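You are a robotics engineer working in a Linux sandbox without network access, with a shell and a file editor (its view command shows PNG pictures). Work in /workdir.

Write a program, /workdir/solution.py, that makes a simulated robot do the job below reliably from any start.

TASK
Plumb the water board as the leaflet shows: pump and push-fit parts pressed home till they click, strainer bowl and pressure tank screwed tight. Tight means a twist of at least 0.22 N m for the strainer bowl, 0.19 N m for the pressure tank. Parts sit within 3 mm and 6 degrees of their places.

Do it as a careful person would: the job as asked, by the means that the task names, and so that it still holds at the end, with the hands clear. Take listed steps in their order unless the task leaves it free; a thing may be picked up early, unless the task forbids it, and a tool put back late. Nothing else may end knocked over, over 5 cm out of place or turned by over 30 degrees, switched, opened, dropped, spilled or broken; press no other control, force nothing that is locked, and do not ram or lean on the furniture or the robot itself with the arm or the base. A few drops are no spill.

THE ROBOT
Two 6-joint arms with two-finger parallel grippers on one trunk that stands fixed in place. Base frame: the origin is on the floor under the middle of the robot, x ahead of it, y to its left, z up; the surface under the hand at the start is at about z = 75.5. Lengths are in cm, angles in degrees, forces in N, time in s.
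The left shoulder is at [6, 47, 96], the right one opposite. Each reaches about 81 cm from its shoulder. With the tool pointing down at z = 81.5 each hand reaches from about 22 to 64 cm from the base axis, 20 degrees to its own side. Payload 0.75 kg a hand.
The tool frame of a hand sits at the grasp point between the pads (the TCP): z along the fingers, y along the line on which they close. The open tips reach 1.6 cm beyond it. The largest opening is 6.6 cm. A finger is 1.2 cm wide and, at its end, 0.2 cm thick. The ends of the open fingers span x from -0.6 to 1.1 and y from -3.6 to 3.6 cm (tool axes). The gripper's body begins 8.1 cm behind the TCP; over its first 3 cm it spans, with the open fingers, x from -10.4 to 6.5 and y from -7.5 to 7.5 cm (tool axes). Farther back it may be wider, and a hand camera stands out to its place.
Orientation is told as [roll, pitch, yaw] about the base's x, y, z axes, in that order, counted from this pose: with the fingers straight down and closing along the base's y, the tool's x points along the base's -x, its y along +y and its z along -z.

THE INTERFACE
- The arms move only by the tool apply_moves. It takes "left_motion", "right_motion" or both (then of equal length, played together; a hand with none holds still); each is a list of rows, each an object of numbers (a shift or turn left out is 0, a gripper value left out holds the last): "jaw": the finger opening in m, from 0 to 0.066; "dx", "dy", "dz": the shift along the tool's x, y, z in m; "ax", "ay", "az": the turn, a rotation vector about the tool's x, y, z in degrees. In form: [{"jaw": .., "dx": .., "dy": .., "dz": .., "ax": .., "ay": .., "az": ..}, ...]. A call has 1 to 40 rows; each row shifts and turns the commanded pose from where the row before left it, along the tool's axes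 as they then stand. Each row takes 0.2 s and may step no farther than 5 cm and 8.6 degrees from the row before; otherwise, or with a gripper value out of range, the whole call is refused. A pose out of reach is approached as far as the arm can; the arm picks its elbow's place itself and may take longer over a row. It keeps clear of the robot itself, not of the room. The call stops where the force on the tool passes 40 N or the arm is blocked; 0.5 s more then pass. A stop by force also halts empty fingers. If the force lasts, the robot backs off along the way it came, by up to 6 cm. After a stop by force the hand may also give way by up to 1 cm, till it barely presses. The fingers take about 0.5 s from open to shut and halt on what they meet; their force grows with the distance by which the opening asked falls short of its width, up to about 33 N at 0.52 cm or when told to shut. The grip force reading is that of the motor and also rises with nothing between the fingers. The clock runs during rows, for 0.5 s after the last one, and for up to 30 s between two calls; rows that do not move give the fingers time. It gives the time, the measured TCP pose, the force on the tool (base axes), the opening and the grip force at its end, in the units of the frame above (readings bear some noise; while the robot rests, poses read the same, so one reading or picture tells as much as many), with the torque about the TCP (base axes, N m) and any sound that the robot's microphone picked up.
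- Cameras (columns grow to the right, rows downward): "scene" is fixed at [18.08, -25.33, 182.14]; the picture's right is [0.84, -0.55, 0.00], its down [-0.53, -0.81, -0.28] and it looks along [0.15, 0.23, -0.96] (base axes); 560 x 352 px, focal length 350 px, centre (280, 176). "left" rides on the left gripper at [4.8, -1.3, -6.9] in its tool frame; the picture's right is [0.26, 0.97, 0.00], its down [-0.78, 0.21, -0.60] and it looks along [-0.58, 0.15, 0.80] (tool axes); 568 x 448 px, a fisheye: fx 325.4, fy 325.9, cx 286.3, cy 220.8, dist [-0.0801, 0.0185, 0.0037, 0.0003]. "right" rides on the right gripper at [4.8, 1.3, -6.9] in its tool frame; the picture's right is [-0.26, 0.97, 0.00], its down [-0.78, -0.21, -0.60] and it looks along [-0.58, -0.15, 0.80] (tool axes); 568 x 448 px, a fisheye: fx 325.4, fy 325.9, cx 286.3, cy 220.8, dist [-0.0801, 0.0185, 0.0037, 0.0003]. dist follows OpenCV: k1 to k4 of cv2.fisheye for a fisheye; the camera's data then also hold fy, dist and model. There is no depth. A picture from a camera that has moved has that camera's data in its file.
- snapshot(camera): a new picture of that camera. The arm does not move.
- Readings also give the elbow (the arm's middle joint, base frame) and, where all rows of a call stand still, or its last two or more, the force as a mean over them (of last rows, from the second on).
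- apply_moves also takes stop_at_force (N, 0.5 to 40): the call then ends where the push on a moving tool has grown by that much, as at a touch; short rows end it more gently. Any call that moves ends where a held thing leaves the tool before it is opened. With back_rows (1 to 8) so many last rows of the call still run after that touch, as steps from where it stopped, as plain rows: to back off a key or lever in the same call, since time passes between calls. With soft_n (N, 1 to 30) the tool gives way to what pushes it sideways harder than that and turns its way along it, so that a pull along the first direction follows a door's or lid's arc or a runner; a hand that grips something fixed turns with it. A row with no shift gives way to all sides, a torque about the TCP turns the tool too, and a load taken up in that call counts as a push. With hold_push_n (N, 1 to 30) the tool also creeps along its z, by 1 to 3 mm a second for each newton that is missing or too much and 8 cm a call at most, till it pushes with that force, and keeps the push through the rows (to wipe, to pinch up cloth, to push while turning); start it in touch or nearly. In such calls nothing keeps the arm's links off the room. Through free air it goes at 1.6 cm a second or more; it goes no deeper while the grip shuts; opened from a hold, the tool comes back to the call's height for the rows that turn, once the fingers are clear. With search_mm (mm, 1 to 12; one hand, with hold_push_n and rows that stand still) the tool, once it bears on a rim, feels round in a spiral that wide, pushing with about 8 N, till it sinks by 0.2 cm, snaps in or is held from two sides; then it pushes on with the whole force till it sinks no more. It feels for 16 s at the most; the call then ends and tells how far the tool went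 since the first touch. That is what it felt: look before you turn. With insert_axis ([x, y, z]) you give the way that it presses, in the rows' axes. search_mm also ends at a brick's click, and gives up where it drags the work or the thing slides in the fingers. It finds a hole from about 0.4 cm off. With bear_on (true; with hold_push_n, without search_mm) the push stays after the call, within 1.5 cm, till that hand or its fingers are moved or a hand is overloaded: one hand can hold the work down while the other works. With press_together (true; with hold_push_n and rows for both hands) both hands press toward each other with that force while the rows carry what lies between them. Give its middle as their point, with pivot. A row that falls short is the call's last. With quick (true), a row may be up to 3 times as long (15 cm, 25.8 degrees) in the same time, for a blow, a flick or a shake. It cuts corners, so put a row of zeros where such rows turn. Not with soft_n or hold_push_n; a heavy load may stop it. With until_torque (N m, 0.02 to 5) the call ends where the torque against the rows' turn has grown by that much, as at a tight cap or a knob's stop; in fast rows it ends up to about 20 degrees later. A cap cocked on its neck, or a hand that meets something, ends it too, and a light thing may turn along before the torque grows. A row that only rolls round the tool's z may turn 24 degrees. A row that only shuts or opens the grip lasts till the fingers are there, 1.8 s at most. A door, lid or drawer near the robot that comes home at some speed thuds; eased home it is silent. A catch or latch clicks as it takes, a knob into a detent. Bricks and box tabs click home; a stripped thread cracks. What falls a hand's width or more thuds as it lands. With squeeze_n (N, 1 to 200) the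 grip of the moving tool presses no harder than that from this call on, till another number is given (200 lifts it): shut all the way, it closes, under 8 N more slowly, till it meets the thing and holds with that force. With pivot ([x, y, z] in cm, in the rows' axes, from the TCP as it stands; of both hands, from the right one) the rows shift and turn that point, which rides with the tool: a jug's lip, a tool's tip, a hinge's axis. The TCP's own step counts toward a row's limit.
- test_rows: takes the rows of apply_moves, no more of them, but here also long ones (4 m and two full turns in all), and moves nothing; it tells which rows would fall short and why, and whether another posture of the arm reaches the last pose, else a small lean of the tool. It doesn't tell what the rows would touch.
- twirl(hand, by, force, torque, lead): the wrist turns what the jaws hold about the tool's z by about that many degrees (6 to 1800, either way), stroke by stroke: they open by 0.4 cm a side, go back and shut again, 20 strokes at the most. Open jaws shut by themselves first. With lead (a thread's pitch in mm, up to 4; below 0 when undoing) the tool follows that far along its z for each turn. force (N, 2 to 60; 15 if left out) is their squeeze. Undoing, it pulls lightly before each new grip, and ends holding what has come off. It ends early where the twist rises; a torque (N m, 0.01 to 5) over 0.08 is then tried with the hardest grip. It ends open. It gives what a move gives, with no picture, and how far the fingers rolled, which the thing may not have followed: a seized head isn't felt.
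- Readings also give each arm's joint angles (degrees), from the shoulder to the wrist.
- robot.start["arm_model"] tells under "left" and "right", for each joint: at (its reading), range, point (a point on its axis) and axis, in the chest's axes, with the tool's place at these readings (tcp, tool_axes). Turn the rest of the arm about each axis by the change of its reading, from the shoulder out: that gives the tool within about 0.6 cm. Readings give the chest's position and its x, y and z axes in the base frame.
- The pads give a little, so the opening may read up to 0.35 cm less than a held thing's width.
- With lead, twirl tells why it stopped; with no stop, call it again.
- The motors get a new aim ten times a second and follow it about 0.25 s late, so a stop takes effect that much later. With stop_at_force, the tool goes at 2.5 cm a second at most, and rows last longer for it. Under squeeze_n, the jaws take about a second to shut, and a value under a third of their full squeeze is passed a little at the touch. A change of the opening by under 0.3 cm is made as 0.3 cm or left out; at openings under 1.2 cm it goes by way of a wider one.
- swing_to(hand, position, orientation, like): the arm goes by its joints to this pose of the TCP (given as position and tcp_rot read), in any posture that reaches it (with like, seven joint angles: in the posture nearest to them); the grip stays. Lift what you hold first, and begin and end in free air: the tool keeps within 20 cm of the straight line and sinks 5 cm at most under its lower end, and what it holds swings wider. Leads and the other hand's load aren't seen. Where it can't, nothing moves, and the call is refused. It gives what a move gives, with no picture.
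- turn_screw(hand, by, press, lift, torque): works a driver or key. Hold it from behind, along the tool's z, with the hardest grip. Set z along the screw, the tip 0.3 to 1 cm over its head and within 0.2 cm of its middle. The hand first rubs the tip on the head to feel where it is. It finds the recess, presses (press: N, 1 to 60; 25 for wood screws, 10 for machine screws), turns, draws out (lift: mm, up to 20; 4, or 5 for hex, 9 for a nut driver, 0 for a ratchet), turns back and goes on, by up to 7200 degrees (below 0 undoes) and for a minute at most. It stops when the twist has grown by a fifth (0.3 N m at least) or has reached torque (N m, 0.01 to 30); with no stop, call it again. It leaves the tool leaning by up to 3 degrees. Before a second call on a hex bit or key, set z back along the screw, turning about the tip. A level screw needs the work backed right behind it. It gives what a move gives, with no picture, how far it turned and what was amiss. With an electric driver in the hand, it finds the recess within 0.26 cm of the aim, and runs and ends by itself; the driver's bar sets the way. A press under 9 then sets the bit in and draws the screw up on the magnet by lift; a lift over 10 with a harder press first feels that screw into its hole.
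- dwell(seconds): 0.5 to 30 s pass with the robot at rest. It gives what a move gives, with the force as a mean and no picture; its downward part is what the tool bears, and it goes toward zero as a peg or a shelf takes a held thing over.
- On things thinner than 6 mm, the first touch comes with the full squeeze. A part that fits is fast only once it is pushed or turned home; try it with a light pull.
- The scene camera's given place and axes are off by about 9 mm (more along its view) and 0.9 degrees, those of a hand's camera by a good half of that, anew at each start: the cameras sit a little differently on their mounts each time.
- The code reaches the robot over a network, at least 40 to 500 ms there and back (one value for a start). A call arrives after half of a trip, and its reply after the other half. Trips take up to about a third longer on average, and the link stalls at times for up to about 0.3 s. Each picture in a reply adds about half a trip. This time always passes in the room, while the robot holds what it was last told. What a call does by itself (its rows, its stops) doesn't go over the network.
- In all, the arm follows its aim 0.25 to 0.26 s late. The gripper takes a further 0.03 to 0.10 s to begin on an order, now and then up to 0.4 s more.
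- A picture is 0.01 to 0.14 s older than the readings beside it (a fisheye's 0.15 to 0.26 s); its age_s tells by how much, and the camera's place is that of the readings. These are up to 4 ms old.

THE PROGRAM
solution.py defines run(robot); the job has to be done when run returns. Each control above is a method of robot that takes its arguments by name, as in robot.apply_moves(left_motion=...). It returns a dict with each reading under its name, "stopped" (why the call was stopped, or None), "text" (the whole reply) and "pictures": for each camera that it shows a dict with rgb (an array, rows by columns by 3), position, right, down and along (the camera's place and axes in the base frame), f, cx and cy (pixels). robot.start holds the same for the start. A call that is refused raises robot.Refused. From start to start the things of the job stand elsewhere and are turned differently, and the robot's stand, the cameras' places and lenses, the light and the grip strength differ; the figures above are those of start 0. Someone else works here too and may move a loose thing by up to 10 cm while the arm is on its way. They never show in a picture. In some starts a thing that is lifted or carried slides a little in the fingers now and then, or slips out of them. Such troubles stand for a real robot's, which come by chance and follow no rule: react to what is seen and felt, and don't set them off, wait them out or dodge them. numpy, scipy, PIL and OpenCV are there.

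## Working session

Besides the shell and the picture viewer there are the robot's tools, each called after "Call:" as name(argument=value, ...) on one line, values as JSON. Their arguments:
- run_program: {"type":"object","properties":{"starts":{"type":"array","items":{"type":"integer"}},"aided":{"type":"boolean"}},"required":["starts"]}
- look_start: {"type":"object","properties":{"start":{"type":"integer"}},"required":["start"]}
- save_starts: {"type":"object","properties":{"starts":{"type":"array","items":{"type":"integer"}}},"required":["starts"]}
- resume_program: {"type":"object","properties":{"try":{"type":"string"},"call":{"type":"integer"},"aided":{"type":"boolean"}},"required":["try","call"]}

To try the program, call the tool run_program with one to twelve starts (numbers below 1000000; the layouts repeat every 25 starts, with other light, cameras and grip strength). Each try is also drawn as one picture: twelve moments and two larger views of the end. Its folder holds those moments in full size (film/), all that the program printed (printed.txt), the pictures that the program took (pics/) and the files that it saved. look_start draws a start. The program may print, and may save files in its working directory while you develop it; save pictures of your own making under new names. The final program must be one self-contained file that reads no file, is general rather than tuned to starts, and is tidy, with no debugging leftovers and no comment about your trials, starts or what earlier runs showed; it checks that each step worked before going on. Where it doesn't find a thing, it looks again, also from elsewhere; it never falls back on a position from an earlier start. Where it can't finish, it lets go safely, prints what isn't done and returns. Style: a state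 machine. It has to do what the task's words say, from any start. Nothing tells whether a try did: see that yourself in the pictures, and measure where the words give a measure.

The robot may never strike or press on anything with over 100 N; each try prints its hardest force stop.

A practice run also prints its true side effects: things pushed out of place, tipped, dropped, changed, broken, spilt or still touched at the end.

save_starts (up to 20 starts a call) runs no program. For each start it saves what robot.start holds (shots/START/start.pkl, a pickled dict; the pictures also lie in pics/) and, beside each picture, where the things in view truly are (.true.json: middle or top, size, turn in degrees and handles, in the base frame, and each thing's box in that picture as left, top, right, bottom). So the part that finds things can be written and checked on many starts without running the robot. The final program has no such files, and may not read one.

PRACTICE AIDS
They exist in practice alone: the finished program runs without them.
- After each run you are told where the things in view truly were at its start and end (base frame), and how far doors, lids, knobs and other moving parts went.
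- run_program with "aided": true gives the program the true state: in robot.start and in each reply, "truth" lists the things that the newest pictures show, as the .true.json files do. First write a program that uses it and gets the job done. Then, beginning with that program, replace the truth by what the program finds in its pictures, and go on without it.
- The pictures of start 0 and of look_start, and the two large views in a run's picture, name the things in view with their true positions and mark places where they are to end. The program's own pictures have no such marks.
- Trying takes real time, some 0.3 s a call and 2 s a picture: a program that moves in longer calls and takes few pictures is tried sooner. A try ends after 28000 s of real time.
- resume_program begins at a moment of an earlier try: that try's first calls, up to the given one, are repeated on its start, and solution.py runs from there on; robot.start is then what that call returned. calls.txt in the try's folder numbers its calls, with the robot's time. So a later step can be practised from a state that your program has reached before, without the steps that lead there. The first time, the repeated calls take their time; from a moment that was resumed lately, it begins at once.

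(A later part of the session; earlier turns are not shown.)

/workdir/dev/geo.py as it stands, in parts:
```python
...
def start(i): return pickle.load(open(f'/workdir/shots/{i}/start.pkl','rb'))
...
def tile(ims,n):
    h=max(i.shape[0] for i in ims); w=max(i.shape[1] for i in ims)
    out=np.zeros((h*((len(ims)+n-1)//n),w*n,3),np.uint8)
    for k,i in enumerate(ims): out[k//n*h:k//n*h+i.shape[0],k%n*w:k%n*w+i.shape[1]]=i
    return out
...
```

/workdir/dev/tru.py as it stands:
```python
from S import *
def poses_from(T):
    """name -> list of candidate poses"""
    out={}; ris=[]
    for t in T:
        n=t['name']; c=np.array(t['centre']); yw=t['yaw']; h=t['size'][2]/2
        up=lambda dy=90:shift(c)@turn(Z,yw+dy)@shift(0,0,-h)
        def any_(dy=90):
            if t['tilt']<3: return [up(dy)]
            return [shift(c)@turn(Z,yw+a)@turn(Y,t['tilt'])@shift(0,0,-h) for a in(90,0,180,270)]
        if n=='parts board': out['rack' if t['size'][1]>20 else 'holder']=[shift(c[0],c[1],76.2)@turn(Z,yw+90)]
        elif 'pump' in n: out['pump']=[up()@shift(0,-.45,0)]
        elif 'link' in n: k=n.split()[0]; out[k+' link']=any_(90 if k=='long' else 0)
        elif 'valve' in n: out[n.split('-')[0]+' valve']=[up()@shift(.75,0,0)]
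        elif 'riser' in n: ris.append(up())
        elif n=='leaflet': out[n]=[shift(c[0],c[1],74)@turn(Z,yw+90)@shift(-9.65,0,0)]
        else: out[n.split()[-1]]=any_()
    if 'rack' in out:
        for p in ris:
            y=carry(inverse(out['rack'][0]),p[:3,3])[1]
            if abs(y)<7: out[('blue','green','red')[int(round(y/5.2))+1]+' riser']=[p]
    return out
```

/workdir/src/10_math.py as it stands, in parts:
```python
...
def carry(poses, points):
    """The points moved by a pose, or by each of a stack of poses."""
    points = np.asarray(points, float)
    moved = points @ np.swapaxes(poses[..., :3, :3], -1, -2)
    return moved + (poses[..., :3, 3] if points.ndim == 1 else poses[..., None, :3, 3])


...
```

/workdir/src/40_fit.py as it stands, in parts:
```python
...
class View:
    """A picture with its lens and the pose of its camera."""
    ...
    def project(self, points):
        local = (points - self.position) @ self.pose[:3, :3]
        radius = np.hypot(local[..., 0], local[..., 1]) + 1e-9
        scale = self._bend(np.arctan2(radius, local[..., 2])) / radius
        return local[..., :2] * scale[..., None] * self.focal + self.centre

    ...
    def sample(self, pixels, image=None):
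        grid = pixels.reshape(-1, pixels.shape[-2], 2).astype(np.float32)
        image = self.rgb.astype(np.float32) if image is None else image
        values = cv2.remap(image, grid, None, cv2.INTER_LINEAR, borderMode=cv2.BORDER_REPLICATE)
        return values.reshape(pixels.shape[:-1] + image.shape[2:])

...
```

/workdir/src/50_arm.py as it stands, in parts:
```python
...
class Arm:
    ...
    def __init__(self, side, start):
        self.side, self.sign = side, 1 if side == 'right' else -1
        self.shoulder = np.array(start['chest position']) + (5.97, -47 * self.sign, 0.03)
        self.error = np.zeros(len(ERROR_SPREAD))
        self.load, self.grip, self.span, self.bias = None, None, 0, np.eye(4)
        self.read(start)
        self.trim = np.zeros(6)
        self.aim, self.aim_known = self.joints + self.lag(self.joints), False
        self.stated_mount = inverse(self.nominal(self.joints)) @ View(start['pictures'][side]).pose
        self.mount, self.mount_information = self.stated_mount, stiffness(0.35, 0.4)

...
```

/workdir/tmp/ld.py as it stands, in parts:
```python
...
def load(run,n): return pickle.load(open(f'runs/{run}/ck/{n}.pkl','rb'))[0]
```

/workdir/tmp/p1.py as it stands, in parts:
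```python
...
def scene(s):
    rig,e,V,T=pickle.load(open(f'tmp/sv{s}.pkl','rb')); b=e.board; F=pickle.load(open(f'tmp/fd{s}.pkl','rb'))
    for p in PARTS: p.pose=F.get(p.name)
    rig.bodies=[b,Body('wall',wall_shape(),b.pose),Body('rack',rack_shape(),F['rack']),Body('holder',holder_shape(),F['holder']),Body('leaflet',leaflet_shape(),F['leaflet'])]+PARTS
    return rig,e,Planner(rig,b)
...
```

Call:
run_program(starts=[0,3])

```text
start 0: the program crashed; ended at 111 s after 73 calls; force stops 1, the hardest at 40 N; side effects: none; picture: runs/023_start0/film.png
truly, at the start (base frame, cm): sealing ring middle [38.0, 33.0, 77.2], turned -90.0 degrees; strainer screen middle [46.2, 22.2, 76.0], turned -139.0 degrees; water pump middle [32.1, -33.2, 77.2], turned -70.0 degrees; strainer bowl middle [31.0, 36.5, 78.6], turned -90.0 degrees; long link pipe middle [49.1, -37.1, 77.0], turned -83.0 degrees; short link pipe middle [57.7, -31.5, 77.0], turned -83.0 degrees; pressure tank middle [64.8, -24.3, 76.8], turned -35.0 degrees; pressure gauge middle [39.3, 47.3, 76.4], turned -74.0 degrees; blanking stop middle [53.1, 48.1, 74.9], turned 56.0 degrees; riser pipe middle [46.0, 27.3, 77.5], turned -90.0 degrees; riser pipe middle [46.0, 37.7, 77.5], turned -90.0 degrees; riser pipe middle [46.0, 32.5, 77.5], turned -90.0 degrees; blue-handled stop valve middle [53.3, 32.5, 79.0], turned -90.0 degrees; red-handled stop valve middle [53.3, 27.3, 79.0], turned -90.0 degrees; green-handled stop valve middle [53.3, 37.7, 79.0], turned -90.0 degrees; parts board middle [42.5, 32.5, 75.9], turned -90.0 degrees
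truly, at the end (base frame, cm): sealing ring middle [38.0, 33.0, 77.2], turned -90.0 degrees; strainer screen middle [46.2, 22.2, 76.0], turned -139.0 degrees; water pump middle [32.1, -33.2, 77.2], turned -70.0 degrees; strainer bowl middle [31.0, 36.5, 78.6], turned -90.0 degrees; long link pipe middle [49.1, -37.1, 77.0], turned -83.0 degrees; short link pipe middle [57.7, -31.5, 77.0], turned -83.0 degrees; pressure tank middle [64.8, -24.3, 76.8], turned -35.0 degrees; pressure gauge middle [39.3, 47.3, 76.4], turned -74.0 degrees; blanking stop middle [53.1, 48.1, 74.9], turned 56.0 degrees; riser pipe middle [46.0, 27.3, 77.5], turned -90.0 degrees; riser pipe middle [46.0, 37.7, 77.5], turned -90.0 degrees; riser pipe middle [46.0, 32.5, 77.5], turned -90.0 degrees; blue-handled stop valve middle [53.3, 32.5, 79.0], turned -90.0 degrees; red-handled stop valve middle [53.3, 27.3, 79.0], turned -90.0 degrees; green-handled stop valve middle [53.3, 37.7, 79.0], turned -90.0 degrees; parts board middle [55.0, -36.4, 75.1], turned -83.0 degrees
right 75.5 0 True dz 0.03 0.84/3 0.48/4 0.05/3 0.08/4 0.02/14 0.01/18 0.01/22 -0.00/25 -0.00/28
a straight move is out of reach
the right arm stopped in row 1 (right hand): the force on the tool passed its limit at 40 N (the readings are from after the stop); the commanded pose is now the measured one
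Traceback (most recent call last):
  File "/workdir/dev/exp.py", line 13, in run
    rig.travel(a,a.solve(T(5)),3); rig.line(a,T(2),.1)
    ~~~~~~~~~~^^^^^^^^^^^^^^^^^^^
  File "/workdir/src/55_rig.py", line 165, in travel
    self.fix_aim(arm)
    ~~~~~~~~~~~~^^^^^
  File "/workdir/src/55_rig.py", line 69, in fix_aim
    self.hear(arm, self.robot.swing_to(hand=arm.side, position=tool[:3, 3].tolist(), orientation=angles.tolist(),
                   ~~~~~~~~~~~~~~~~~~~^^^^^^^^^^^^^^^^^^^^^^^^^^^^^^^^^^^^^^^^^^^^^^^^^^^^^^^^^^^^^^^^^^^^^^^^^^^
  File "/workdir/dev/wrap.py", line 10, in f
    r=getattr(s._r,name)(**kw); s.n+=1
Refused: it found no way there; nothing moved

start 3: the program crashed; ended at 110 s after 73 calls; force stops 3, the hardest at 50 N; side effects: none; picture: runs/023_start3/film.png
truly, at the start (base frame, cm): sealing ring middle [43.0, 18.0, 77.2], turned -90.0 degrees; strainer screen middle [66.3, 6.9, 76.0], turned 105.0 degrees; water pump middle [35.4, -49.7, 77.2], turned -98.0 degrees; strainer bowl middle [36.0, 21.5, 78.6], turned -90.0 degrees; long link pipe middle [32.2, -33.4, 75.0], turned -97.0 degrees; short link pipe middle [57.7, -43.0, 77.0], turned -90.0 degrees; pressure tank middle [62.5, -36.8, 77.3], turned -49.0 degrees; pressure gauge middle [31.1, -4.1, 76.4], turned -75.0 degrees; blanking stop middle [50.0, 28.6, 74.9], turned 7.0 degrees; riser pipe middle [51.0, 12.3, 77.5], turned -90.0 degrees; riser pipe middle [51.0, 22.7, 77.5], turned -90.0 degrees; riser pipe middle [51.0, 17.5, 77.5], turned -90.0 degrees; blue-handled stop valve middle [58.3, 17.5, 79.0], turned -90.0 degrees; red-handled stop valve middle [58.3, 12.3, 79.0], turned -90.0 degrees; green-handled stop valve middle [58.3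, 22.7, 79.0], turned -90.0 degrees; parts board middle [47.5, 17.5, 75.9], turned -90.0 degrees
truly, at the end (base frame, cm): sealing ring middle [43.0, 18.0, 77.2], turned -90.0 degrees; strainer screen middle [66.3, 6.9, 76.0], turned 105.0 degrees; water pump middle [35.4, -49.7, 77.2], turned -98.0 degrees; strainer bowl middle [36.0, 21.5, 78.6], turned -90.0 degrees; long link pipe middle [32.2, -33.4, 75.0], turned -97.0 degrees; short link pipe middle [57.7, -43.0, 77.0], turned -90.0 degrees; pressure tank middle [62.5, -36.8, 77.3], turned -49.0 degrees; pressure gauge middle [31.1, -4.1, 76.4], turned -75.0 degrees; blanking stop middle [50.0, 28.6, 74.9], turned 7.0 degrees; riser pipe middle [51.0, 12.3, 77.5], turned -90.0 degrees; riser pipe middle [51.0, 22.7, 77.5], turned -90.0 degrees; riser pipe middle [51.0, 17.5, 77.5], turned -90.0 degrees; blue-handled stop valve middle [58.3, 17.5, 79.0], turned -90.0 degrees; red-handled stop valve middle [58.3, 12.3, 79.0], turned -90.0 degrees; green-handled stop valve middle [58.3, 22.7, 79.0], turned -90.0 degrees; parts board middle [54.5, -47.5, 75.1], turned -90.0 degrees
the right arm stopped in row 1 (right hand): the force on the tool passed its limit at 40 N (the readings are from after the stop); the commanded pose is now the measured one
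a straight move is out of reach
the right arm stopped in row 1 (right hand): the force on the tool passed its limit at 40 N (the readings are from after the stop); the commanded pose is now the measured one
a straight move is out of reach
Traceback (most recent call last):
  File "/workdir/dev/exp.py", line 19, in run
    rig.park(a)
    ~~~~~~~~^^^
  File "/workdir/src/55_rig.py", line 201, in park
    self.move(arm, self.route(arm, HOME, arm.width))
    ~~~~~~~~~^^^^^^^^^^^^^^^^^^^^^^^^^^^^^^^^^^^^^^^
  File "/workdir/src/55_rig.py", line 85, in move
    self.play(arm, rows + [{}] * (pace > 0.1))
    ~~~~~~~~~^^^^^^^^^^^^^^^^^^^^^^^^^^^^^^^^^
  File "/workdir/src/55_rig.py", line 55, in play
    self.hear(arm, self.robot.apply_moves(**{f'{arm.side}_motion': rows[first:first + 40]}, **options))
    ~~~~~~~~~^^^^^^^^^^^^^^^^^^^^^^^^^^^^^^^^^^^^^^^^^^^^^^^^^^^^^^^^^^^^^^^^^^^^^^^^^^^^^^^^^^^^^^^^^^
  File "/workdir/src/55_rig.py", line 63, in hear
    raise Trouble(f"the {arm.side} arm {reply['stopped']}")
S.Trouble: the right arm stopped in row 6 (right hand): the force on the tool passed its limit at 50 N (the readings are from after the stop); the commanded pose is now the measured one
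```

```bash
cd /workdir && tail -22 runs/023_start0/moves.txt | cut -c1-200; tail -22 runs/023_start3/moves.txt | cut -c1-200; cat runs/023_start0/log.txt runs/023_start3/log.txt
```

```text
50 right 2 t80.1 [35.16, -15.25, 77.54] F[-2.3, -2.7, 3.7] T[-0.1, 0.07, 0.03] w3.0 g0.0 None {"right joints allow a turn about the tool's z of": [170.0, -170.0]}
51 right 3 t81.3 [34.96, -15.48, 77.09] F[-1.5, -1.4, 3.1] T[0.33, -0.19, -0.1] w3.0 g0.1 None {"right joints allow a turn about the tool's z of": [170.0, -170.0]}
52 right 3 t82.5 [35.05, -15.4, 77.12] F[-6.8, -7.7, 4.3] T[-0.32, 0.19, 0.05] w3.0 g0.1 None {"right joints allow a turn about the tool's z of": [170.0, -170.0]}
53 right 2 t83.4 [35.13, -15.37, 77.06] F[-5.3, -2.4, 14.2] T[-0.59, 0.22, -0.06] w2.97 g0.0 None {"right joints allow a turn about the tool's z of": [170.0, -170.0]}
54 right 2 t84.4 [35.13, -15.37, 77.05] F[0.7, 0.3, 17.5] T[-0.03, 0.37, 0.08] w3.0 g0.1 None {"right joints allow a turn about the tool's z of": [170.0, -170.0]}
55 right 1 t85.2 [35.14, -15.37, 77.05] F[1.6, 0.1, 22.2] T[-0.5, 0.59, -0.12] w3.0 g0.0 None {"right joints allow a turn about the tool's z of": [170.0, -170.0]}
56 right 1 t86.0 [35.14, -15.37, 77.04] F[-3.9, -6.2, 25.4] T[-0.63, 0.47, -0.13] w3.0 g0.2 None {"right joints allow a turn about the tool's z of": [170.0, -170.0]}
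57 right 1 t86.7 [35.15, -15.37, 77.04] F[-11.1, -14.4, 28.5] T[-0.69, 0.25, -0.19] w3.0 g0.0 None {"right joints allow a turn about the tool's z of": [170.0, -170.0]}
58 right 13 t89.9 [34.91, -15.28, 82.95] F[0.1, 0.1, -7.3] T[0.26, -0.16, 0.01] w3.0 g0.2 None {"right joints allow a turn about the tool's z of": [170.0, -170.0]}
59 right 20 t94.5 [33.55, -17.22, 81.77] F[5.5, 8.8, -6.9] T[0.07, -0.28, -0.07] w3.0 g0.0 None {"right joints allow a turn about the tool's z of": [340.0, -350.0]}
60 right 13 t97.7 [28.07, -47.05, 80.5] F[3.3, 0.5, 5.9] T[-0.04, 0.37, 0.08] w3.0 g0.1 None {"right joints allow a turn about the tool's z of": [170.0, -170.0]}
61 right 8 t99.9 [27.83, -46.85, 77.48] F[3.2, -0.5, 6.7] T[0.0, 0.32, 0.06] w3.0 g0.0 None {"right joints allow a turn about the tool's z of": [150.0, -170.0]}
63 right 2 t101.0 [27.78, -46.82, 76.93] F[-7.4, -0.8, 5.7] T[-0.02, 0.33, 0.05] w3.0 g0.1 None {"right joints allow a turn about the tool's z of": [150.0, -170.0]}
64 right 1 t101.8 [27.98, -46.8, 76.91] F[1.9, 1.3, 5.7] T[-0.06, 0.34, 0.08] w3.0 g0.0 None {"right joints allow a turn about the tool's z of": [150.0, -160.0]}
65 right 2 t102.8 [27.88, -46.8, 76.51] F[4.2, -1.0, 5.9] T[-0.02, 0.35, 0.04] w3.0 g0.1 None {"right joints allow a turn about the tool's z of": [140.0, -150.0]}
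66 right 1 t103.5 [27.85, -46.8, 76.25] F[2.5, -0.3, 7.2] T[0.0, 0.33, 0.09] w3.0 g0.1 None {"right joints allow a turn about the tool's z of": [140.0, -150.0]}
67 right 1 t104.3 [27.85, -46.77, 76.01] F[2.5, -0.7, 6.4] T[-0.02, 0.33, 0.05] w3.0 g0.1 None {"right joints allow a turn about the tool's z of": [140.0, -150.0]}
68 right 1 t105.1 [27.77, -46.73, 75.79] F[0.7, 0.5, 5.4] T[0.01, 0.34, 0.04] w3.0 g0.0 None {"right joints allow a turn about the tool's z of": [140.0, -150.0]}
69 right 1 t105.9 [27.81, -46.79, 75.61] F[0.5, 1.1, 18.9] T[-0.24, 0.47, 0.0] w3.0 g0.0 None {"right joints allow a turn about the tool's z of": [140.0, -150.0]}
70 right 2 t106.9 [27.82, -46.8, 75.59] F[-10.0, -0.6, 32.3] T[0.52, 0.46, -0.01] w3.0 g0.0 None {"right joints allow a turn about the tool's z of": [140.0, -150.0]}
71 right 1 t107.9 [27.81, -46.78, 75.62] F[-4.6, -1.3, 8.3] T[0.29, -0.27, -0.02] w3.0 g0.1 stopped in row 1 (right hand): the force on the tool passed its limit at 40 N (the readings are from after t
72 right 13 t111.0 [27.27, -47.53, 81.34] F[1.9, -0.1, 4.6] T[-0.03, -0.3, -0.05] w3.0 g0.1 None {'right hand out of reach, approached as far as the arm can': "row 12 (row 12: the arm would meet the r
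50 right 1 t80.1 [40.33, -30.64, 77.45] F[1.6, 1.3, 4.3] T[-0.1, 0.32, -0.08] w2.99 g0.1 None {"right joints allow a turn about the tool's z of": [170.0, -170.0]}
51 right 1 t81.0 [40.3, -30.63, 77.18] F[2.5, 1.2, 5.3] T[-0.08, 0.32, -0.07] w2.99 g0.0 None {"right joints allow a turn about the tool's z of": [170.0, -170.0]}
52 right 1 t81.8 [40.28, -30.67, 77.08] F[-1.8, -1.2, 12.3] T[-0.01, 0.46, -0.01] w2.99 g0.0 None {"right joints allow a turn about the tool's z of": [170.0, -170.0]}
53 right 2 t82.8 [40.3, -30.67, 77.06] F[-8.5, -4.1, 17.5] T[-0.26, 0.47, 0.13] w2.99 g0.1 None {"right joints allow a turn about the tool's z of": [170.0, -170.0]}
54 right 2 t83.8 [40.31, -30.68, 77.05] F[-7.8, -3.0, 22.1] T[0.26, 0.07, 0.15] w2.99 g0.0 None {"right joints allow a turn about the tool's z of": [170.0, -170.0]}
55 right 1 t84.6 [40.31, -30.68, 77.04] F[-8.8, -3.9, 27.2] T[-0.03, 0.55, 0.17] w2.99 g0.1 None {"right joints allow a turn about the tool's z of": [170.0, -170.0]}
56 right 1 t85.4 [40.32, -30.68, 77.04] F[-12.2, -7.6, 31.1] T[0.16, 0.72, 0.21] w2.99 g0.1 None {"right joints allow a turn about the tool's z of": [170.0, -170.0]}
57 right 1 t86.6 [40.29, -30.67, 77.08] F[0.9, 1.7, 3.3] T[0.07, 0.0, -0.01] w2.99 g0.1 stopped in row 1 (right hand): the force on the tool passed its limit at 40 N (the readings are from after the s
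58 right 16 t90.6 [38.35, -30.74, 81.95] F[7.7, 5.0, -9.3] T[0.14, -0.29, -0.03] w2.99 g0.1 None {"right joints allow a turn about the tool's z of": [0.0, -350.0], 'stops so far': '1, the hardest at 4
60 right 15 t95.2 [27.28, -47.15, 80.57] F[2.7, 0.9, 6.9] T[-0.05, 0.33, 0.02] w2.99 g0.0 None {"right joints allow a turn about the tool's z of": [170.0, -180.0], 'stops so far': '1, the hardest at 4
61 right 8 t97.4 [27.34, -47.22, 77.45] F[2.7, 1.0, 6.2] T[0.04, 0.33, -0.12] w2.99 g0.0 None {"right joints allow a turn about the tool's z of": [150.0, -150.0], 'stops so far': '1, the hardest at 40
63 right 1 t98.4 [27.34, -47.23, 77.08] F[3.3, 0.6, 6.0] T[-0.03, 0.33, -0.08] w2.99 g0.1 None {"right joints allow a turn about the tool's z of": [140.0, -150.0], 'stops so far': '1, the hardest at 4
64 right 1 t99.2 [27.32, -47.2, 76.73] F[2.7, 0.1, 7.3] T[-0.02, 0.32, -0.04] w2.99 g0.1 None {"right joints allow a turn about the tool's z of": [140.0, -140.0], 'stops so far': '1, the hardest at 40
65 right 1 t100.0 [27.28, -47.21, 76.57] F[2.3, -1.5, 7.6] T[0.03, 0.37, -0.04] w2.99 g0.0 None {"right joints allow a turn about the tool's z of": [140.0, -140.0], 'stops so far': '1, the hardest at 
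66 right 1 t100.9 [27.3, -47.21, 76.28] F[3.7, -0.1, 6.5] T[-0.02, 0.34, -0.06] w2.99 g0.0 None {"right joints allow a turn about the tool's z of": [140.0, -140.0], 'stops so far': '1, the hardest at 
67 right 1 t101.7 [27.26, -47.2, 76.01] F[1.9, -0.6, 6.5] T[0.0, 0.3, -0.05] w2.99 g0.0 None {"right joints allow a turn about the tool's z of": [140.0, -140.0], 'stops so far': '1, the hardest at 40 
68 right 2 t102.7 [27.26, -47.14, 75.7] F[-6.8, -0.7, 5.9] T[-0.03, 0.29, -0.01] w2.99 g0.0 None {"right joints allow a turn about the tool's z of": [140.0, -150.0], 'stops so far': '1, the hardest at
69 right 1 t103.5 [27.32, -47.17, 75.64] F[-9.4, -0.5, 22.6] T[0.26, 0.38, -0.04] w2.99 g0.0 None {"right joints allow a turn about the tool's z of": [140.0, -140.0], 'stops so far': '1, the hardest a
70 right 1 t104.7 [27.32, -47.16, 75.65] F[-2.6, -0.4, 7.3] T[0.27, -0.19, 0.09] w2.99 g0.0 stopped in row 1 (right hand): the force on the tool passed its limit at 40 N (the readings are from after t
71 right 40 t107.4 [24.91, -42.82, 76.58] F[7.0, 0.5, -8.2] T[-0.2, -0.27, 0.07] w2.99 g0.0 None {'right hand out of reach, approached as far as the arm can': "row 10 (row 10: the arm would meet the r
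72 right 4 t108.2 [24.9, -42.71, 76.62] F[9.4, -1.7, -8.4] T[-0.08, -0.11, -0.01] w2.99 g0.2 None {'right hand out of reach, approached as far as the arm can': "row 1 (row 1: the arm would meet the ro
73 right 40 t110.0 [28.15, -47.19, 75.94] F[-4.8, -5.0, 13.8] T[0.12, 0.8, 0.12] w3.08 g2.5 stopped in row 6 (right hand): the force on the tool passed its limit at 50 N (the readings are from after t
  42 == choose None t=46.40 cpu=24.94
  42 right [-0.01 -0.02 0.27 0.11 -0.65 0.20] [-0.13 -0.12 -0.10 -0.54 1.71 -2.32 0.03 -0.16 0.08 -0.04 0.20 -0.01 -0.13 -0.02 0.06 0.02] 
  45 anchor share=0.66 n=175 step=[-0.03 -0.40 0.07 -0.08 0.04 0.00] pic=1
  62 anchor share=0.00 n=0 step=[0.00 0.00 0.00 0.00 0.00 0.00] pic=2
  42 == choose None t=47.50 cpu=24.48
  42 right [0.23 0.16 -0.42 0.54 -0.04 -0.49] [-0.78 -0.25 0.02 2.63 1.33 -2.17 0.28 0.01 0.04 0.18 0.24 -0.06 -0.21 -0.15 0.15 -0.04] 
  45 anchor share=0.72 n=73 step=[0.44 0.19 0.10 0.01 -0.14 0.02] pic=1
  62 anchor share=0.00 n=0 step=[0.00 -0.00 0.00 0.00 0.00 0.00] pic=2
```

```bash
cd /workdir && tail -1 runs/023_start0/moves.txt; tail -3 runs/023_start3/moves.txt; tail -4 runs/023_start3/calls.txt | cut -c1-300; python3 - <<'E'
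import sys; sys.path.insert(0,'dev')
from S import *
import glob
best=[]
for s in range(25):
    for f in glob.glob(f'shots/{s}/pics/*scene.true.json'):
        T=json.load(open(f))
        T=T if isinstance(T,list) else T.get('things',T)
        for t in T:
            c=np.array(t['centre']); d=min(np.hypot(c[0]-6,c[1]-47),np.hypot(c[0]-6,c[1]+47))
            best.append((round(d,1),s,t['name'],c))
best.sort(key=lambda x:x[0]); print(best[:8]); print(best[-12:])
E
```

```text
72 right 13 t111.0 [27.27, -47.53, 81.34] F[1.9, -0.1, 4.6] T[-0.03, -0.3, -0.05] w3.0 g0.1 None {'right hand out of reach, approached as far as the arm can': "row 12 (row 12: the arm would meet the robot's body; short by 2.4 cm and 5.0 degrees)", "right joints allow a turn about the tool's z of": [0.0, 0.0], 'stops so far': '1, the hardest at 40 N'}
71 right 40 t107.4 [24.91, -42.82, 76.58] F[7.0, 0.5, -8.2] T[-0.2, -0.27, 0.07] w2.99 g0.0 None {'right hand out of reach, approached as far as the arm can': "row 10 (row 10: the arm would meet the robot's body; short by 0.3 cm and 5.0 degrees)", "right joints allow a turn about the tool's z of": [0.0, 0.0], 'stops so far': '2, the hardest at 40 N'}
72 right 4 t108.2 [24.9, -42.71, 76.62] F[9.4, -1.7, -8.4] T[-0.08, -0.11, -0.01] w2.99 g0.2 None {'right hand out of reach, approached as far as the arm can': "row 1 (row 1: the arm would meet the robot's body; short by 1.5 cm and 7.0 degrees)", "right joints allow a turn about the tool's z of": [0.0, -10.0], 'stops so far': '2, the hardest at 40 N'}
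73 right 40 t110.0 [28.15, -47.19, 75.94] F[-4.8, -5.0, 13.8] T[0.12, 0.8, 0.12] w3.08 g2.5 stopped in row 6 (right hand): the force on the tool passed its limit at 50 N (the readings are from after the stop); the commanded pose is now the measured one {"right joints allow a turn about the tool's z of": [90.0, -170.0], 'stops so far': '3, the hardest at 50 N', 'stopped in row 6 (right hand)': 'the force on the tool passed its limit at 50 N (the readings are from after the stop); the commanded pose is now the measured one'}
70 104.7 s apply_moves
71 107.4 s apply_moves
72 108.2 s apply_moves
73 110.0 s apply_moves
[(np.float64(24.7), 6, 'strainer screen', array([27.5, 59.1, 76. ])), (np.float64(27.1), 0, 'strainer bowl', array([31. , 36.5, 78.6])), (np.float64(27.3), 7, 'blanking stop', array([33.3, 46.3, 74.9])), (np.float64(28.4), 16, 'strainer screen', array([32.8, 37.6, 76. ])), (np.float64(28.7), 8, 'strainer bowl', array([32.6, 36.1, 78.6])), (np.float64(28.7), 12, 'water pump', array([ 31.1, -33.1,  77.2])), (np.float64(29.1), 19, 'blanking stop', array([29.2, 29.4, 74.9])), (np.float64(29.2), 24, 'water pump', array([ 34.9, -51.4,  77.2]))]
[(np.float64(71.7), 7, 'short link pipe', array([ 69.1, -13. ,  76.6])), (np.float64(71.7), 17, 'strainer screen', array([69. , 12.7, 76. ])), (np.float64(71.8), 17, 'short link pipe', array([ 70.8, -16. ,  75. ])), (np.float64(72.1), 14, 'short link pipe', array([68.1, 10.4, 75. ])), (np.float64(72.4), 3, 'strainer screen', array([66.3,  6.9, 76. ])), (np.float64(72.5), 4, 'strainer screen', array([64.5,  4.2, 76. ])), (np.float64(72.5), 10, 'strainer screen', array([76.9, 31.7, 76. ])), (np.float64(72.7), 17, 'pressure tank', array([ 77.6, -34.3,  76.8])), (np.float64(72.8), 1, 'pressure gauge', array([76.3, 28.2, 76.4])), (np.float64(73.4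), 2, 'short link pipe', array([ 70.7, -12.4,  75. ])), (np.float64(73.7), 7, 'pressure tank', array([ 74.9, -20.8,  76.8])), (np.float64(73.9), 21, 'pressure gauge', array([68.1,  6.9, 76.4]))]
```

```bash
cd /workdir && grep -n "==" runs/019_start0/log.txt | cut -c1-80 | head -50; ls runs/019_start0/pics | tail -40 | tr '\n' ' '
```

```text
1:  69 == enter pump t=101.70 cpu=0.39
13:  77 == choose pump t=120.30 cpu=0.69
14:  77 == pick screen t=120.30 cpu=0.69
27:  91 == inspect screen t=141.80 cpu=1.39
29:  92 == align screen t=141.80 cpu=1.47
47: 112 == enter screen t=166.50 cpu=2.40
59: 120 == choose screen t=176.40 cpu=2.64
60: 120 == pick ring t=176.40 cpu=2.65
71: 130 == choose ring t=193.20 cpu=3.10
72: 130 == pick short link t=193.20 cpu=3.10
86: 144 == inspect short link t=215.60 cpu=4.42
88: 145 == align short link t=215.60 cpu=4.52
107: 165 == enter short link t=239.20 cpu=5.80
117: 171 == choose short link t=254.00 cpu=6.01
118: 171 == pick long link t=254.00 cpu=6.01
133: 188 == inspect long link t=277.40 cpu=7.40
135: 189 == align long link t=277.40 cpu=7.49
154: 208 == enter long link t=297.60 cpu=8.66
164: 214 == choose long link t=310.50 cpu=8.90
165: 214 == pick gauge t=310.50 cpu=8.90
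175: 224 == inspect gauge t=331.30 cpu=9.44
177: 225 == align gauge t=331.30 cpu=9.53
158_right.json 158_right.png 171_right.json 171_right.png 174_right.json 174_right.png 175_left.json 175_left.png 184_right.json 184_right.png 185_left.json 185_left.png 200_right.json 200_right.png 203_right.json 203_right.png 205_right.json 205_right.png 219_right.json 219_right.png 223_right.json 223_right.png 224_left.json 224_left.png 231_right.json 231_right.png 232_left.json 232_left.png 246_right.json 246_right.png 249_left.json 249_left.png 251_left.json 251_left.png 258_left.json 258_left.png 264_left.json 264_left.png 265_right.json 265_right.png 
```

```bash
cd /workdir && python3 - <<'E'
import cv2,numpy as np,sys
sys.path.insert(0,'dev'); from geo import tile
ims=[cv2.imread(f'runs/019_start0/pics/{n}.png')[::-1,::-1] for n in ('246_right','249_left','251_left','258_left','264_left','265_right')]
cv2.imwrite('tmp/a.png',tile([np.ascontiguousarray(i) for i in ims],3))
E
```

```text
(no output)
```

View /workdir/tmp/a.png

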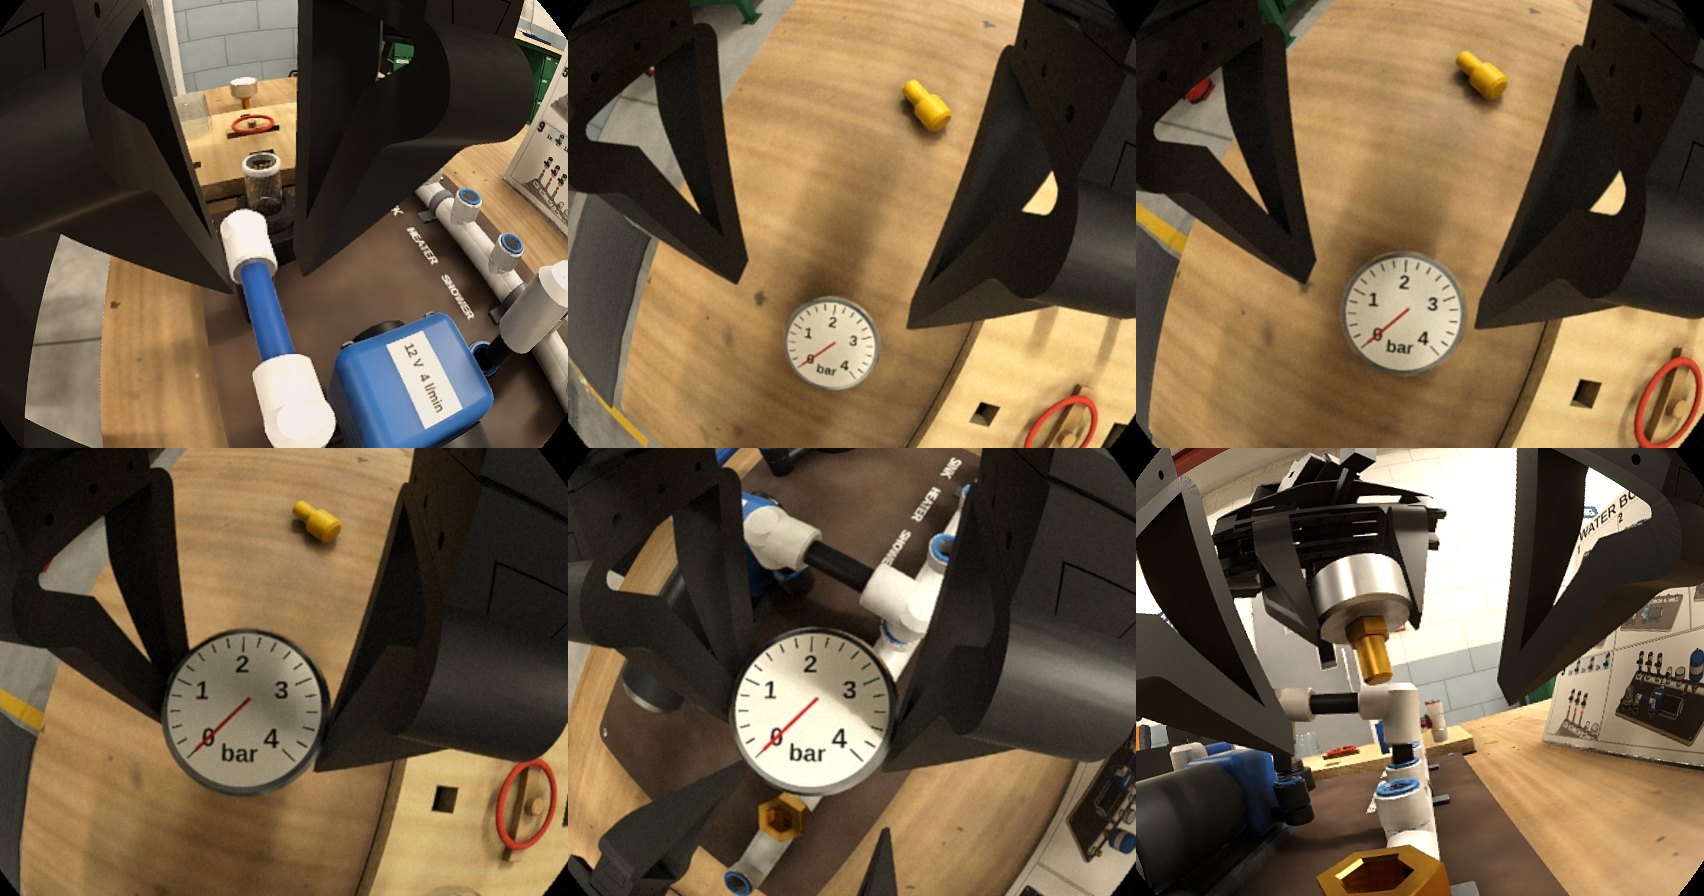

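```bash
cd /workdir && ls tmp/*.png | head -40; ls runs
```

```text
tmp/a.png
tmp/b0.png
tmp/b11.png
tmp/b24.png
tmp/b4.png
tmp/m.png
tmp/m2.png
002_start1
004_start0
005_start0
006_start0
006_start11
006_start24
006_start4
007_start0
007_start9
008_start0
009_start0
010_start0
011_start0
011_start1
011_start10
011_start11
011_start2
011_start3
011_start4
011_start5
011_start6
011_start7
011_start8
011_start9
012_start0
013_start0
014_start0
015_start0
015_start3
016_start0
017_start0
018_start0
019_start0
020_start0
021_start0
022_start0
022_start3
023_start0
023_start3
```

```bash
cd /workdir && ls runs/004_start0/pics runs/005_start0/pics runs/002_start1/pics | tr '\n' ' '; python3 - <<'E'
import cv2,numpy as np,sys,glob
sys.path.insert(0,'dev'); from geo import tile
fs=sorted(glob.glob('runs/004_start0/pics/*.png'))+sorted(glob.glob('runs/005_start0/pics/*.png'))
ims=[]
for f in fs:
    if 'scene' in f: continue
    im=cv2.resize(cv2.imread(f)[::-1,::-1],None,fx=.3,fy=.3,interpolation=cv2.INTER_AREA); cv2.putText(im,f[5:8]+f[-14:-4],(2,12),0,.4,(0,255,255),1); ims.append(im)
cv2.imwrite('tmp/a.png',tile(ims[:60],10))
E
```

```text
runs/002_start1/pics: 000_left.json 000_left.png 000_right.json 000_right.png 000_scene.json 000_scene.png  runs/004_start0/pics: 000_left.json 000_left.png 000_right.json 000_right.png 000_scene.json 000_scene.png 006_right.json 006_right.png 009_right.json 009_right.png 011_right.json 011_right.png 012_scene.json 012_scene.png  runs/005_start0/pics: 000_left.json 000_left.png 000_right.json 000_right.png 000_scene.json 000_scene.png 003_right.json 003_right.png 008_right.json 008_right.png 010_right.json 010_right.png 012_right.json 012_right.png 015_right.json 015_right.png 020_left.json 020_left.png 022_left.json 022_left.png 
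```

View /workdir/tmp/a.png

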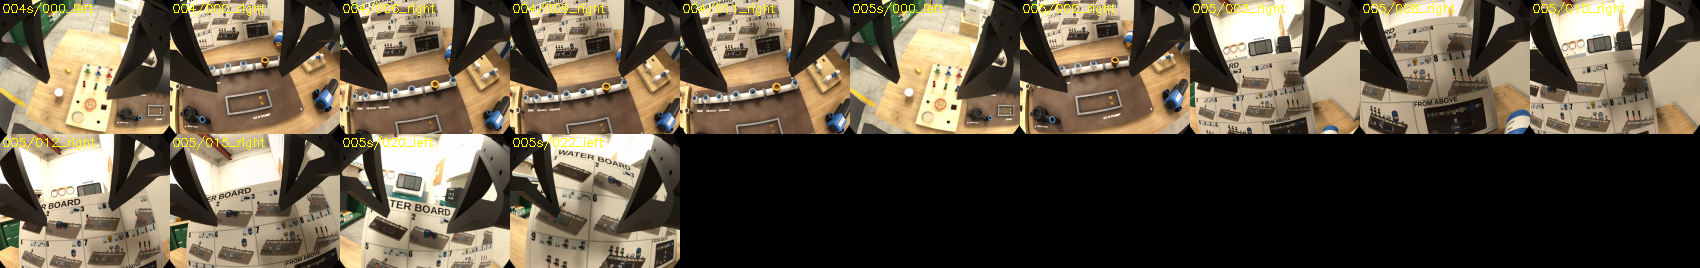

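```bash
cd /workdir && python3 - <<'E'
import cv2,numpy as np,sys,glob
sys.path.insert(0,'dev'); from geo import tile
ims=[cv2.resize(cv2.imread(f'runs/005_start0/pics/{n}.png')[::-1,::-1],None,fx=1.5,fy=1.5,interpolation=cv2.INTER_CUBIC) for n in('008_right','022_left')]
cv2.imwrite('tmp/a.png',tile(ims,2))
E
```

```text
(no output)
```

View /workdir/tmp/a.png

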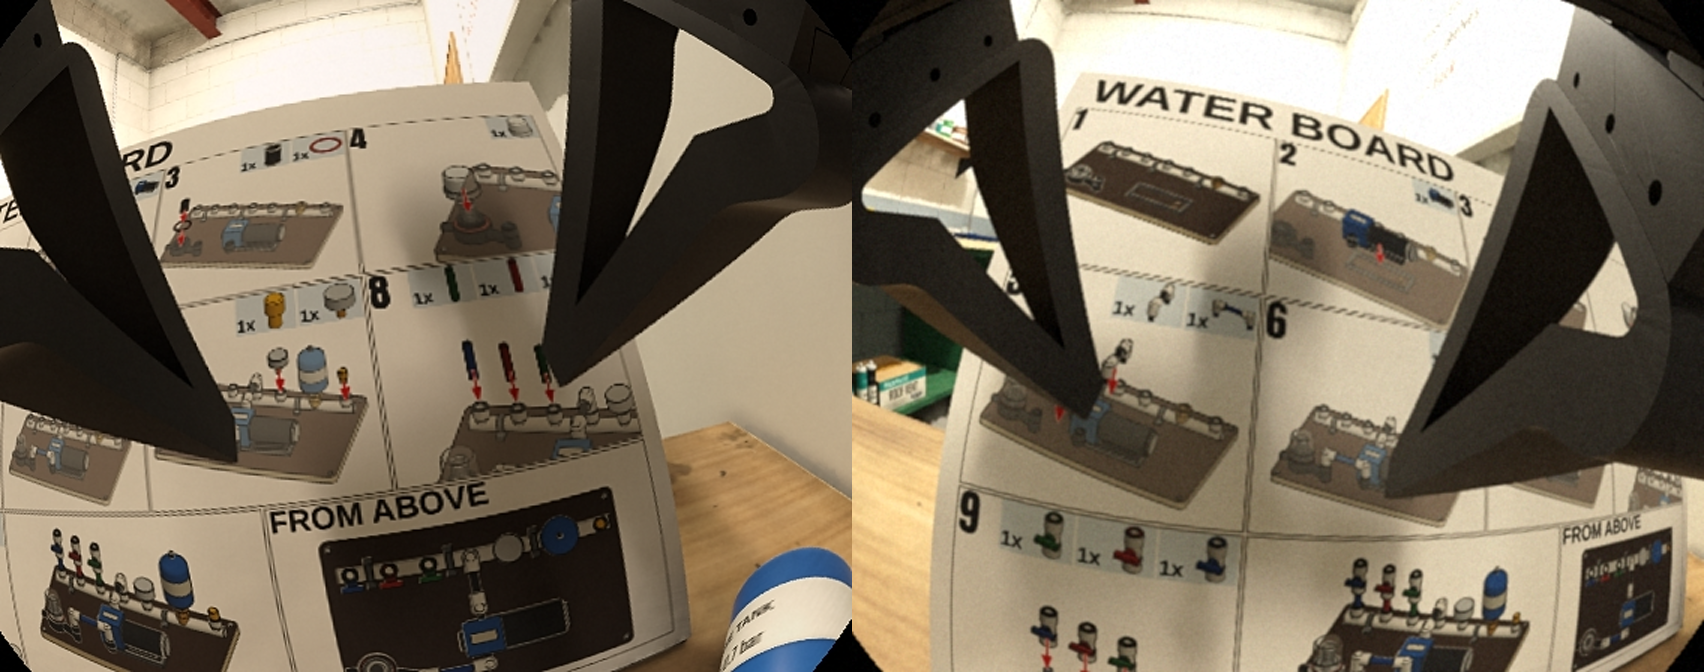

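```bash
cd /workdir && cat tmp/t3.py | head -30; python3 - <<'E'
import sys; sys.path.insert(0,'dev')
from S import *
from tru import poses_from
ims=[]
for s in range(25):
    st=pickle.load(open(f'shots/{s}/start.pkl','rb'))
    T=json.load(open(glob.glob(f'shots/{s}/pics/*scene.true.json')[0])) if (glob:=__import__('glob')) else None
    T=T if isinstance(T,list) else T['things']
    P=poses_from(T)
    if 'leaflet' not in P: print(s,'no leaflet'); continue
    L=P['leaflet'][0]
    best=None
    u,v=np.meshgrid(np.linspace(21,-21,330),np.linspace(1,0,236))
    pts=carry(L,np.stack([14*v,u,26.5*v],-1).reshape(-1,3)).reshape(236,330,3)
    vw=View(st['pictures']['right']); im=vw.sample(vw.project(pts)).astype(np.uint8)[120:].copy()
    cv2.putText(im,str(s),(2,14),0,.5,(255,255,0),1); ims.append(im)
cv2.imwrite('tmp/a.png',tile(ims,5)[...,::-1].copy())
E
```

```text
import sys; sys.path.insert(0,'dev')
from S import *
from tru import poses_from
for s in eval(sys.argv[1]):
    rig,e,V,T=pickle.load(open(f'tmp/sv{s}.pkl','rb')); P=poses_from(T); b=e.board
    t=time.process_time()
    known=[b,Body('wall',wall_shape(),b.pose)]; sv=Survey(V,known); out=[]
    st=[Body('rack',rack_shape()),Body('holder',holder_shape()),Body('leaflet',leaflet_shape())]
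    for x,(dx,dy,z) in zip(st,((0,32,RACK_TOP),(11,-34,RACK_TOP),(24,0,TABLE))):
        sh=sv.find_stand(x,shift(b.position[0]+dx,b.position[1]+dy,z)); known.append(x)
    t1=time.process_time()
    parts=sorted(make_parts(),key=lambda p:-p.shape.reach)
    def rep(p,sh,k,log=()):
        err=min(unlikeness(p,p.pose,q) if len(P[p.name])==1 else norm(carry(q,p.shape.middle)-p.middle) for q in P[p.name]) if p.name in P and p.pose is not None else -1
        second=max([x for x,q in log if unlikeness(p,p.pose,q)>1],default=0)
        if (err>1.6 and (k or sh>.4)) or (sh<.6 and err<1.6) or second>sh-.15>0.2: out.append(f'{k}:{p.name[:7]} {sh:.2f}({second:.2f}) {err:.2f}'+('!!' if err>1.6 else ''))
    for p in parts:
        for h in homes(p,*st[:2]):
            sh=sv.check(p,h,stiffness((2,2,10),0.3))[0]; rep(p,sh,0)
            if sh>(.25 if p.name=="bowl" else .45): known.append(p)
    for k,need in ((1,.65),(2,.45)):
        sv=Survey(V,known)
        for p in parts:
            if p not in known:
                sh=sv.find_part(p); rep(p,sh,k,sv.log)
                if sh>need: known.append(p)
    print(s,'t %.1f %.1f'%(t1-t,time.process_time()-t1),' | '.join(out))
    pickle.dump({k.name:k.pose for k in known},open(f'tmp/fd{s}.pkl','wb'))
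0 no leaflet
1 no leaflet
2 no leaflet
3 no leaflet
4 no leaflet
5 no leaflet
6 no leaflet
7 no leaflet
8 no leaflet
9 no leaflet
10 no leaflet
11 no leaflet
12 no leaflet
13 no leaflet
14 no leaflet
15 no leaflet
16 no leaflet
17 no leaflet
18 no leaflet
19 no leaflet
20 no leaflet
21 no leaflet
22 no leaflet
23 no leaflet
24 no leafletTraceback (most recent call last):
  File "<stdin>", line 17, in <module>
  File "/workdir/dev/geo.py", line 26, in tile
    h=max(i.shape[0] for i in ims); w=max(i.shape[1] for i in ims)
ValueError: max() iterable argument is empty
```

View /workdir/tmp/a.png

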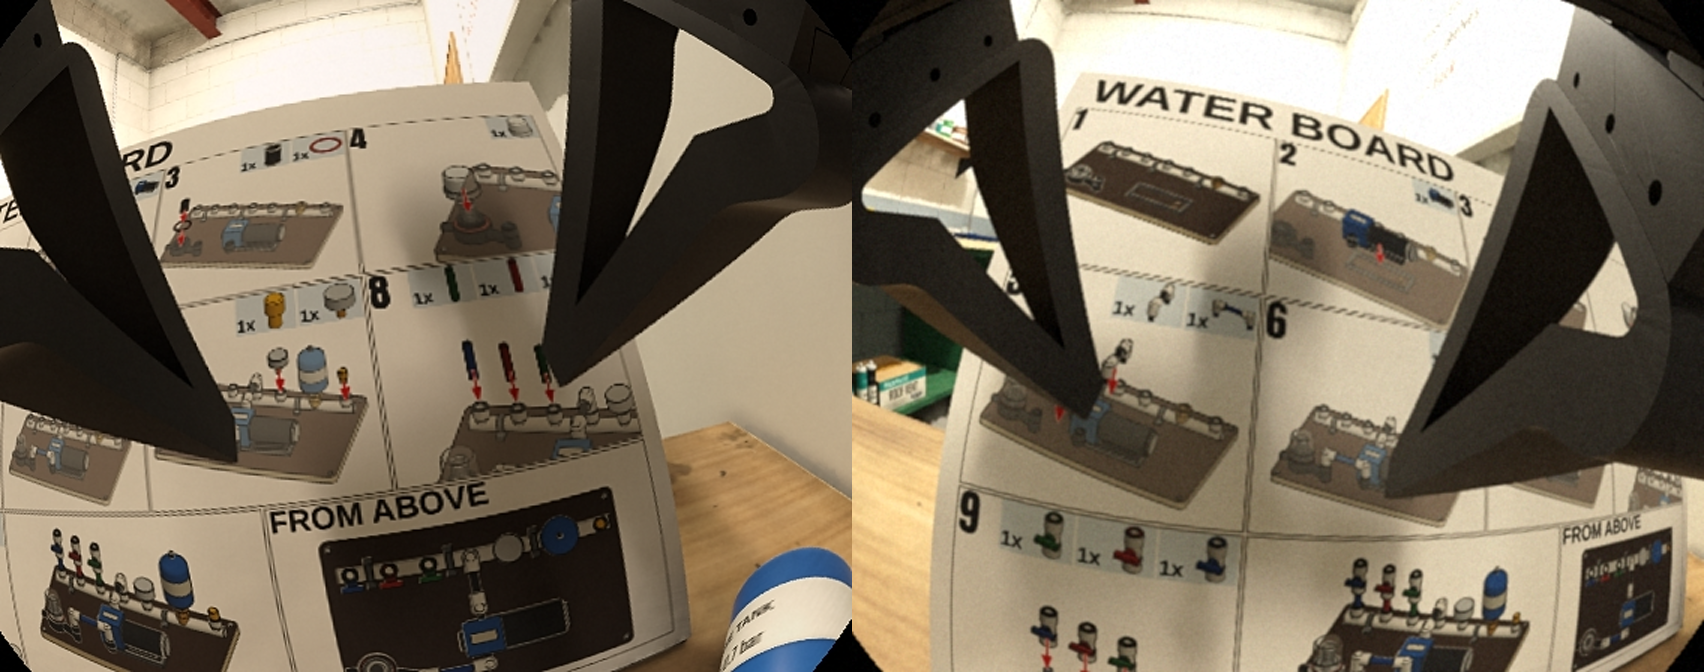

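```bash
cd /workdir && python3 - <<'E'
import sys; sys.path.insert(0,'dev')
from S import *
ims=[]
for s in range(25):
    st=pickle.load(open(f'shots/{s}/start.pkl','rb'))
    im=st['pictures']['right']['rgb'][::-1,::-1][0:170,150:430,:3].copy()
    im=cv2.resize(im,None,fx=1.2,fy=1.2,interpolation=cv2.INTER_CUBIC)
    cv2.putText(im,str(s),(2,14),0,.5,(255,255,0),1); ims.append(im)
cv2.imwrite('tmp/a.png',tile(ims,5)[...,::-1].copy())
E
```

```text
(no output)
```

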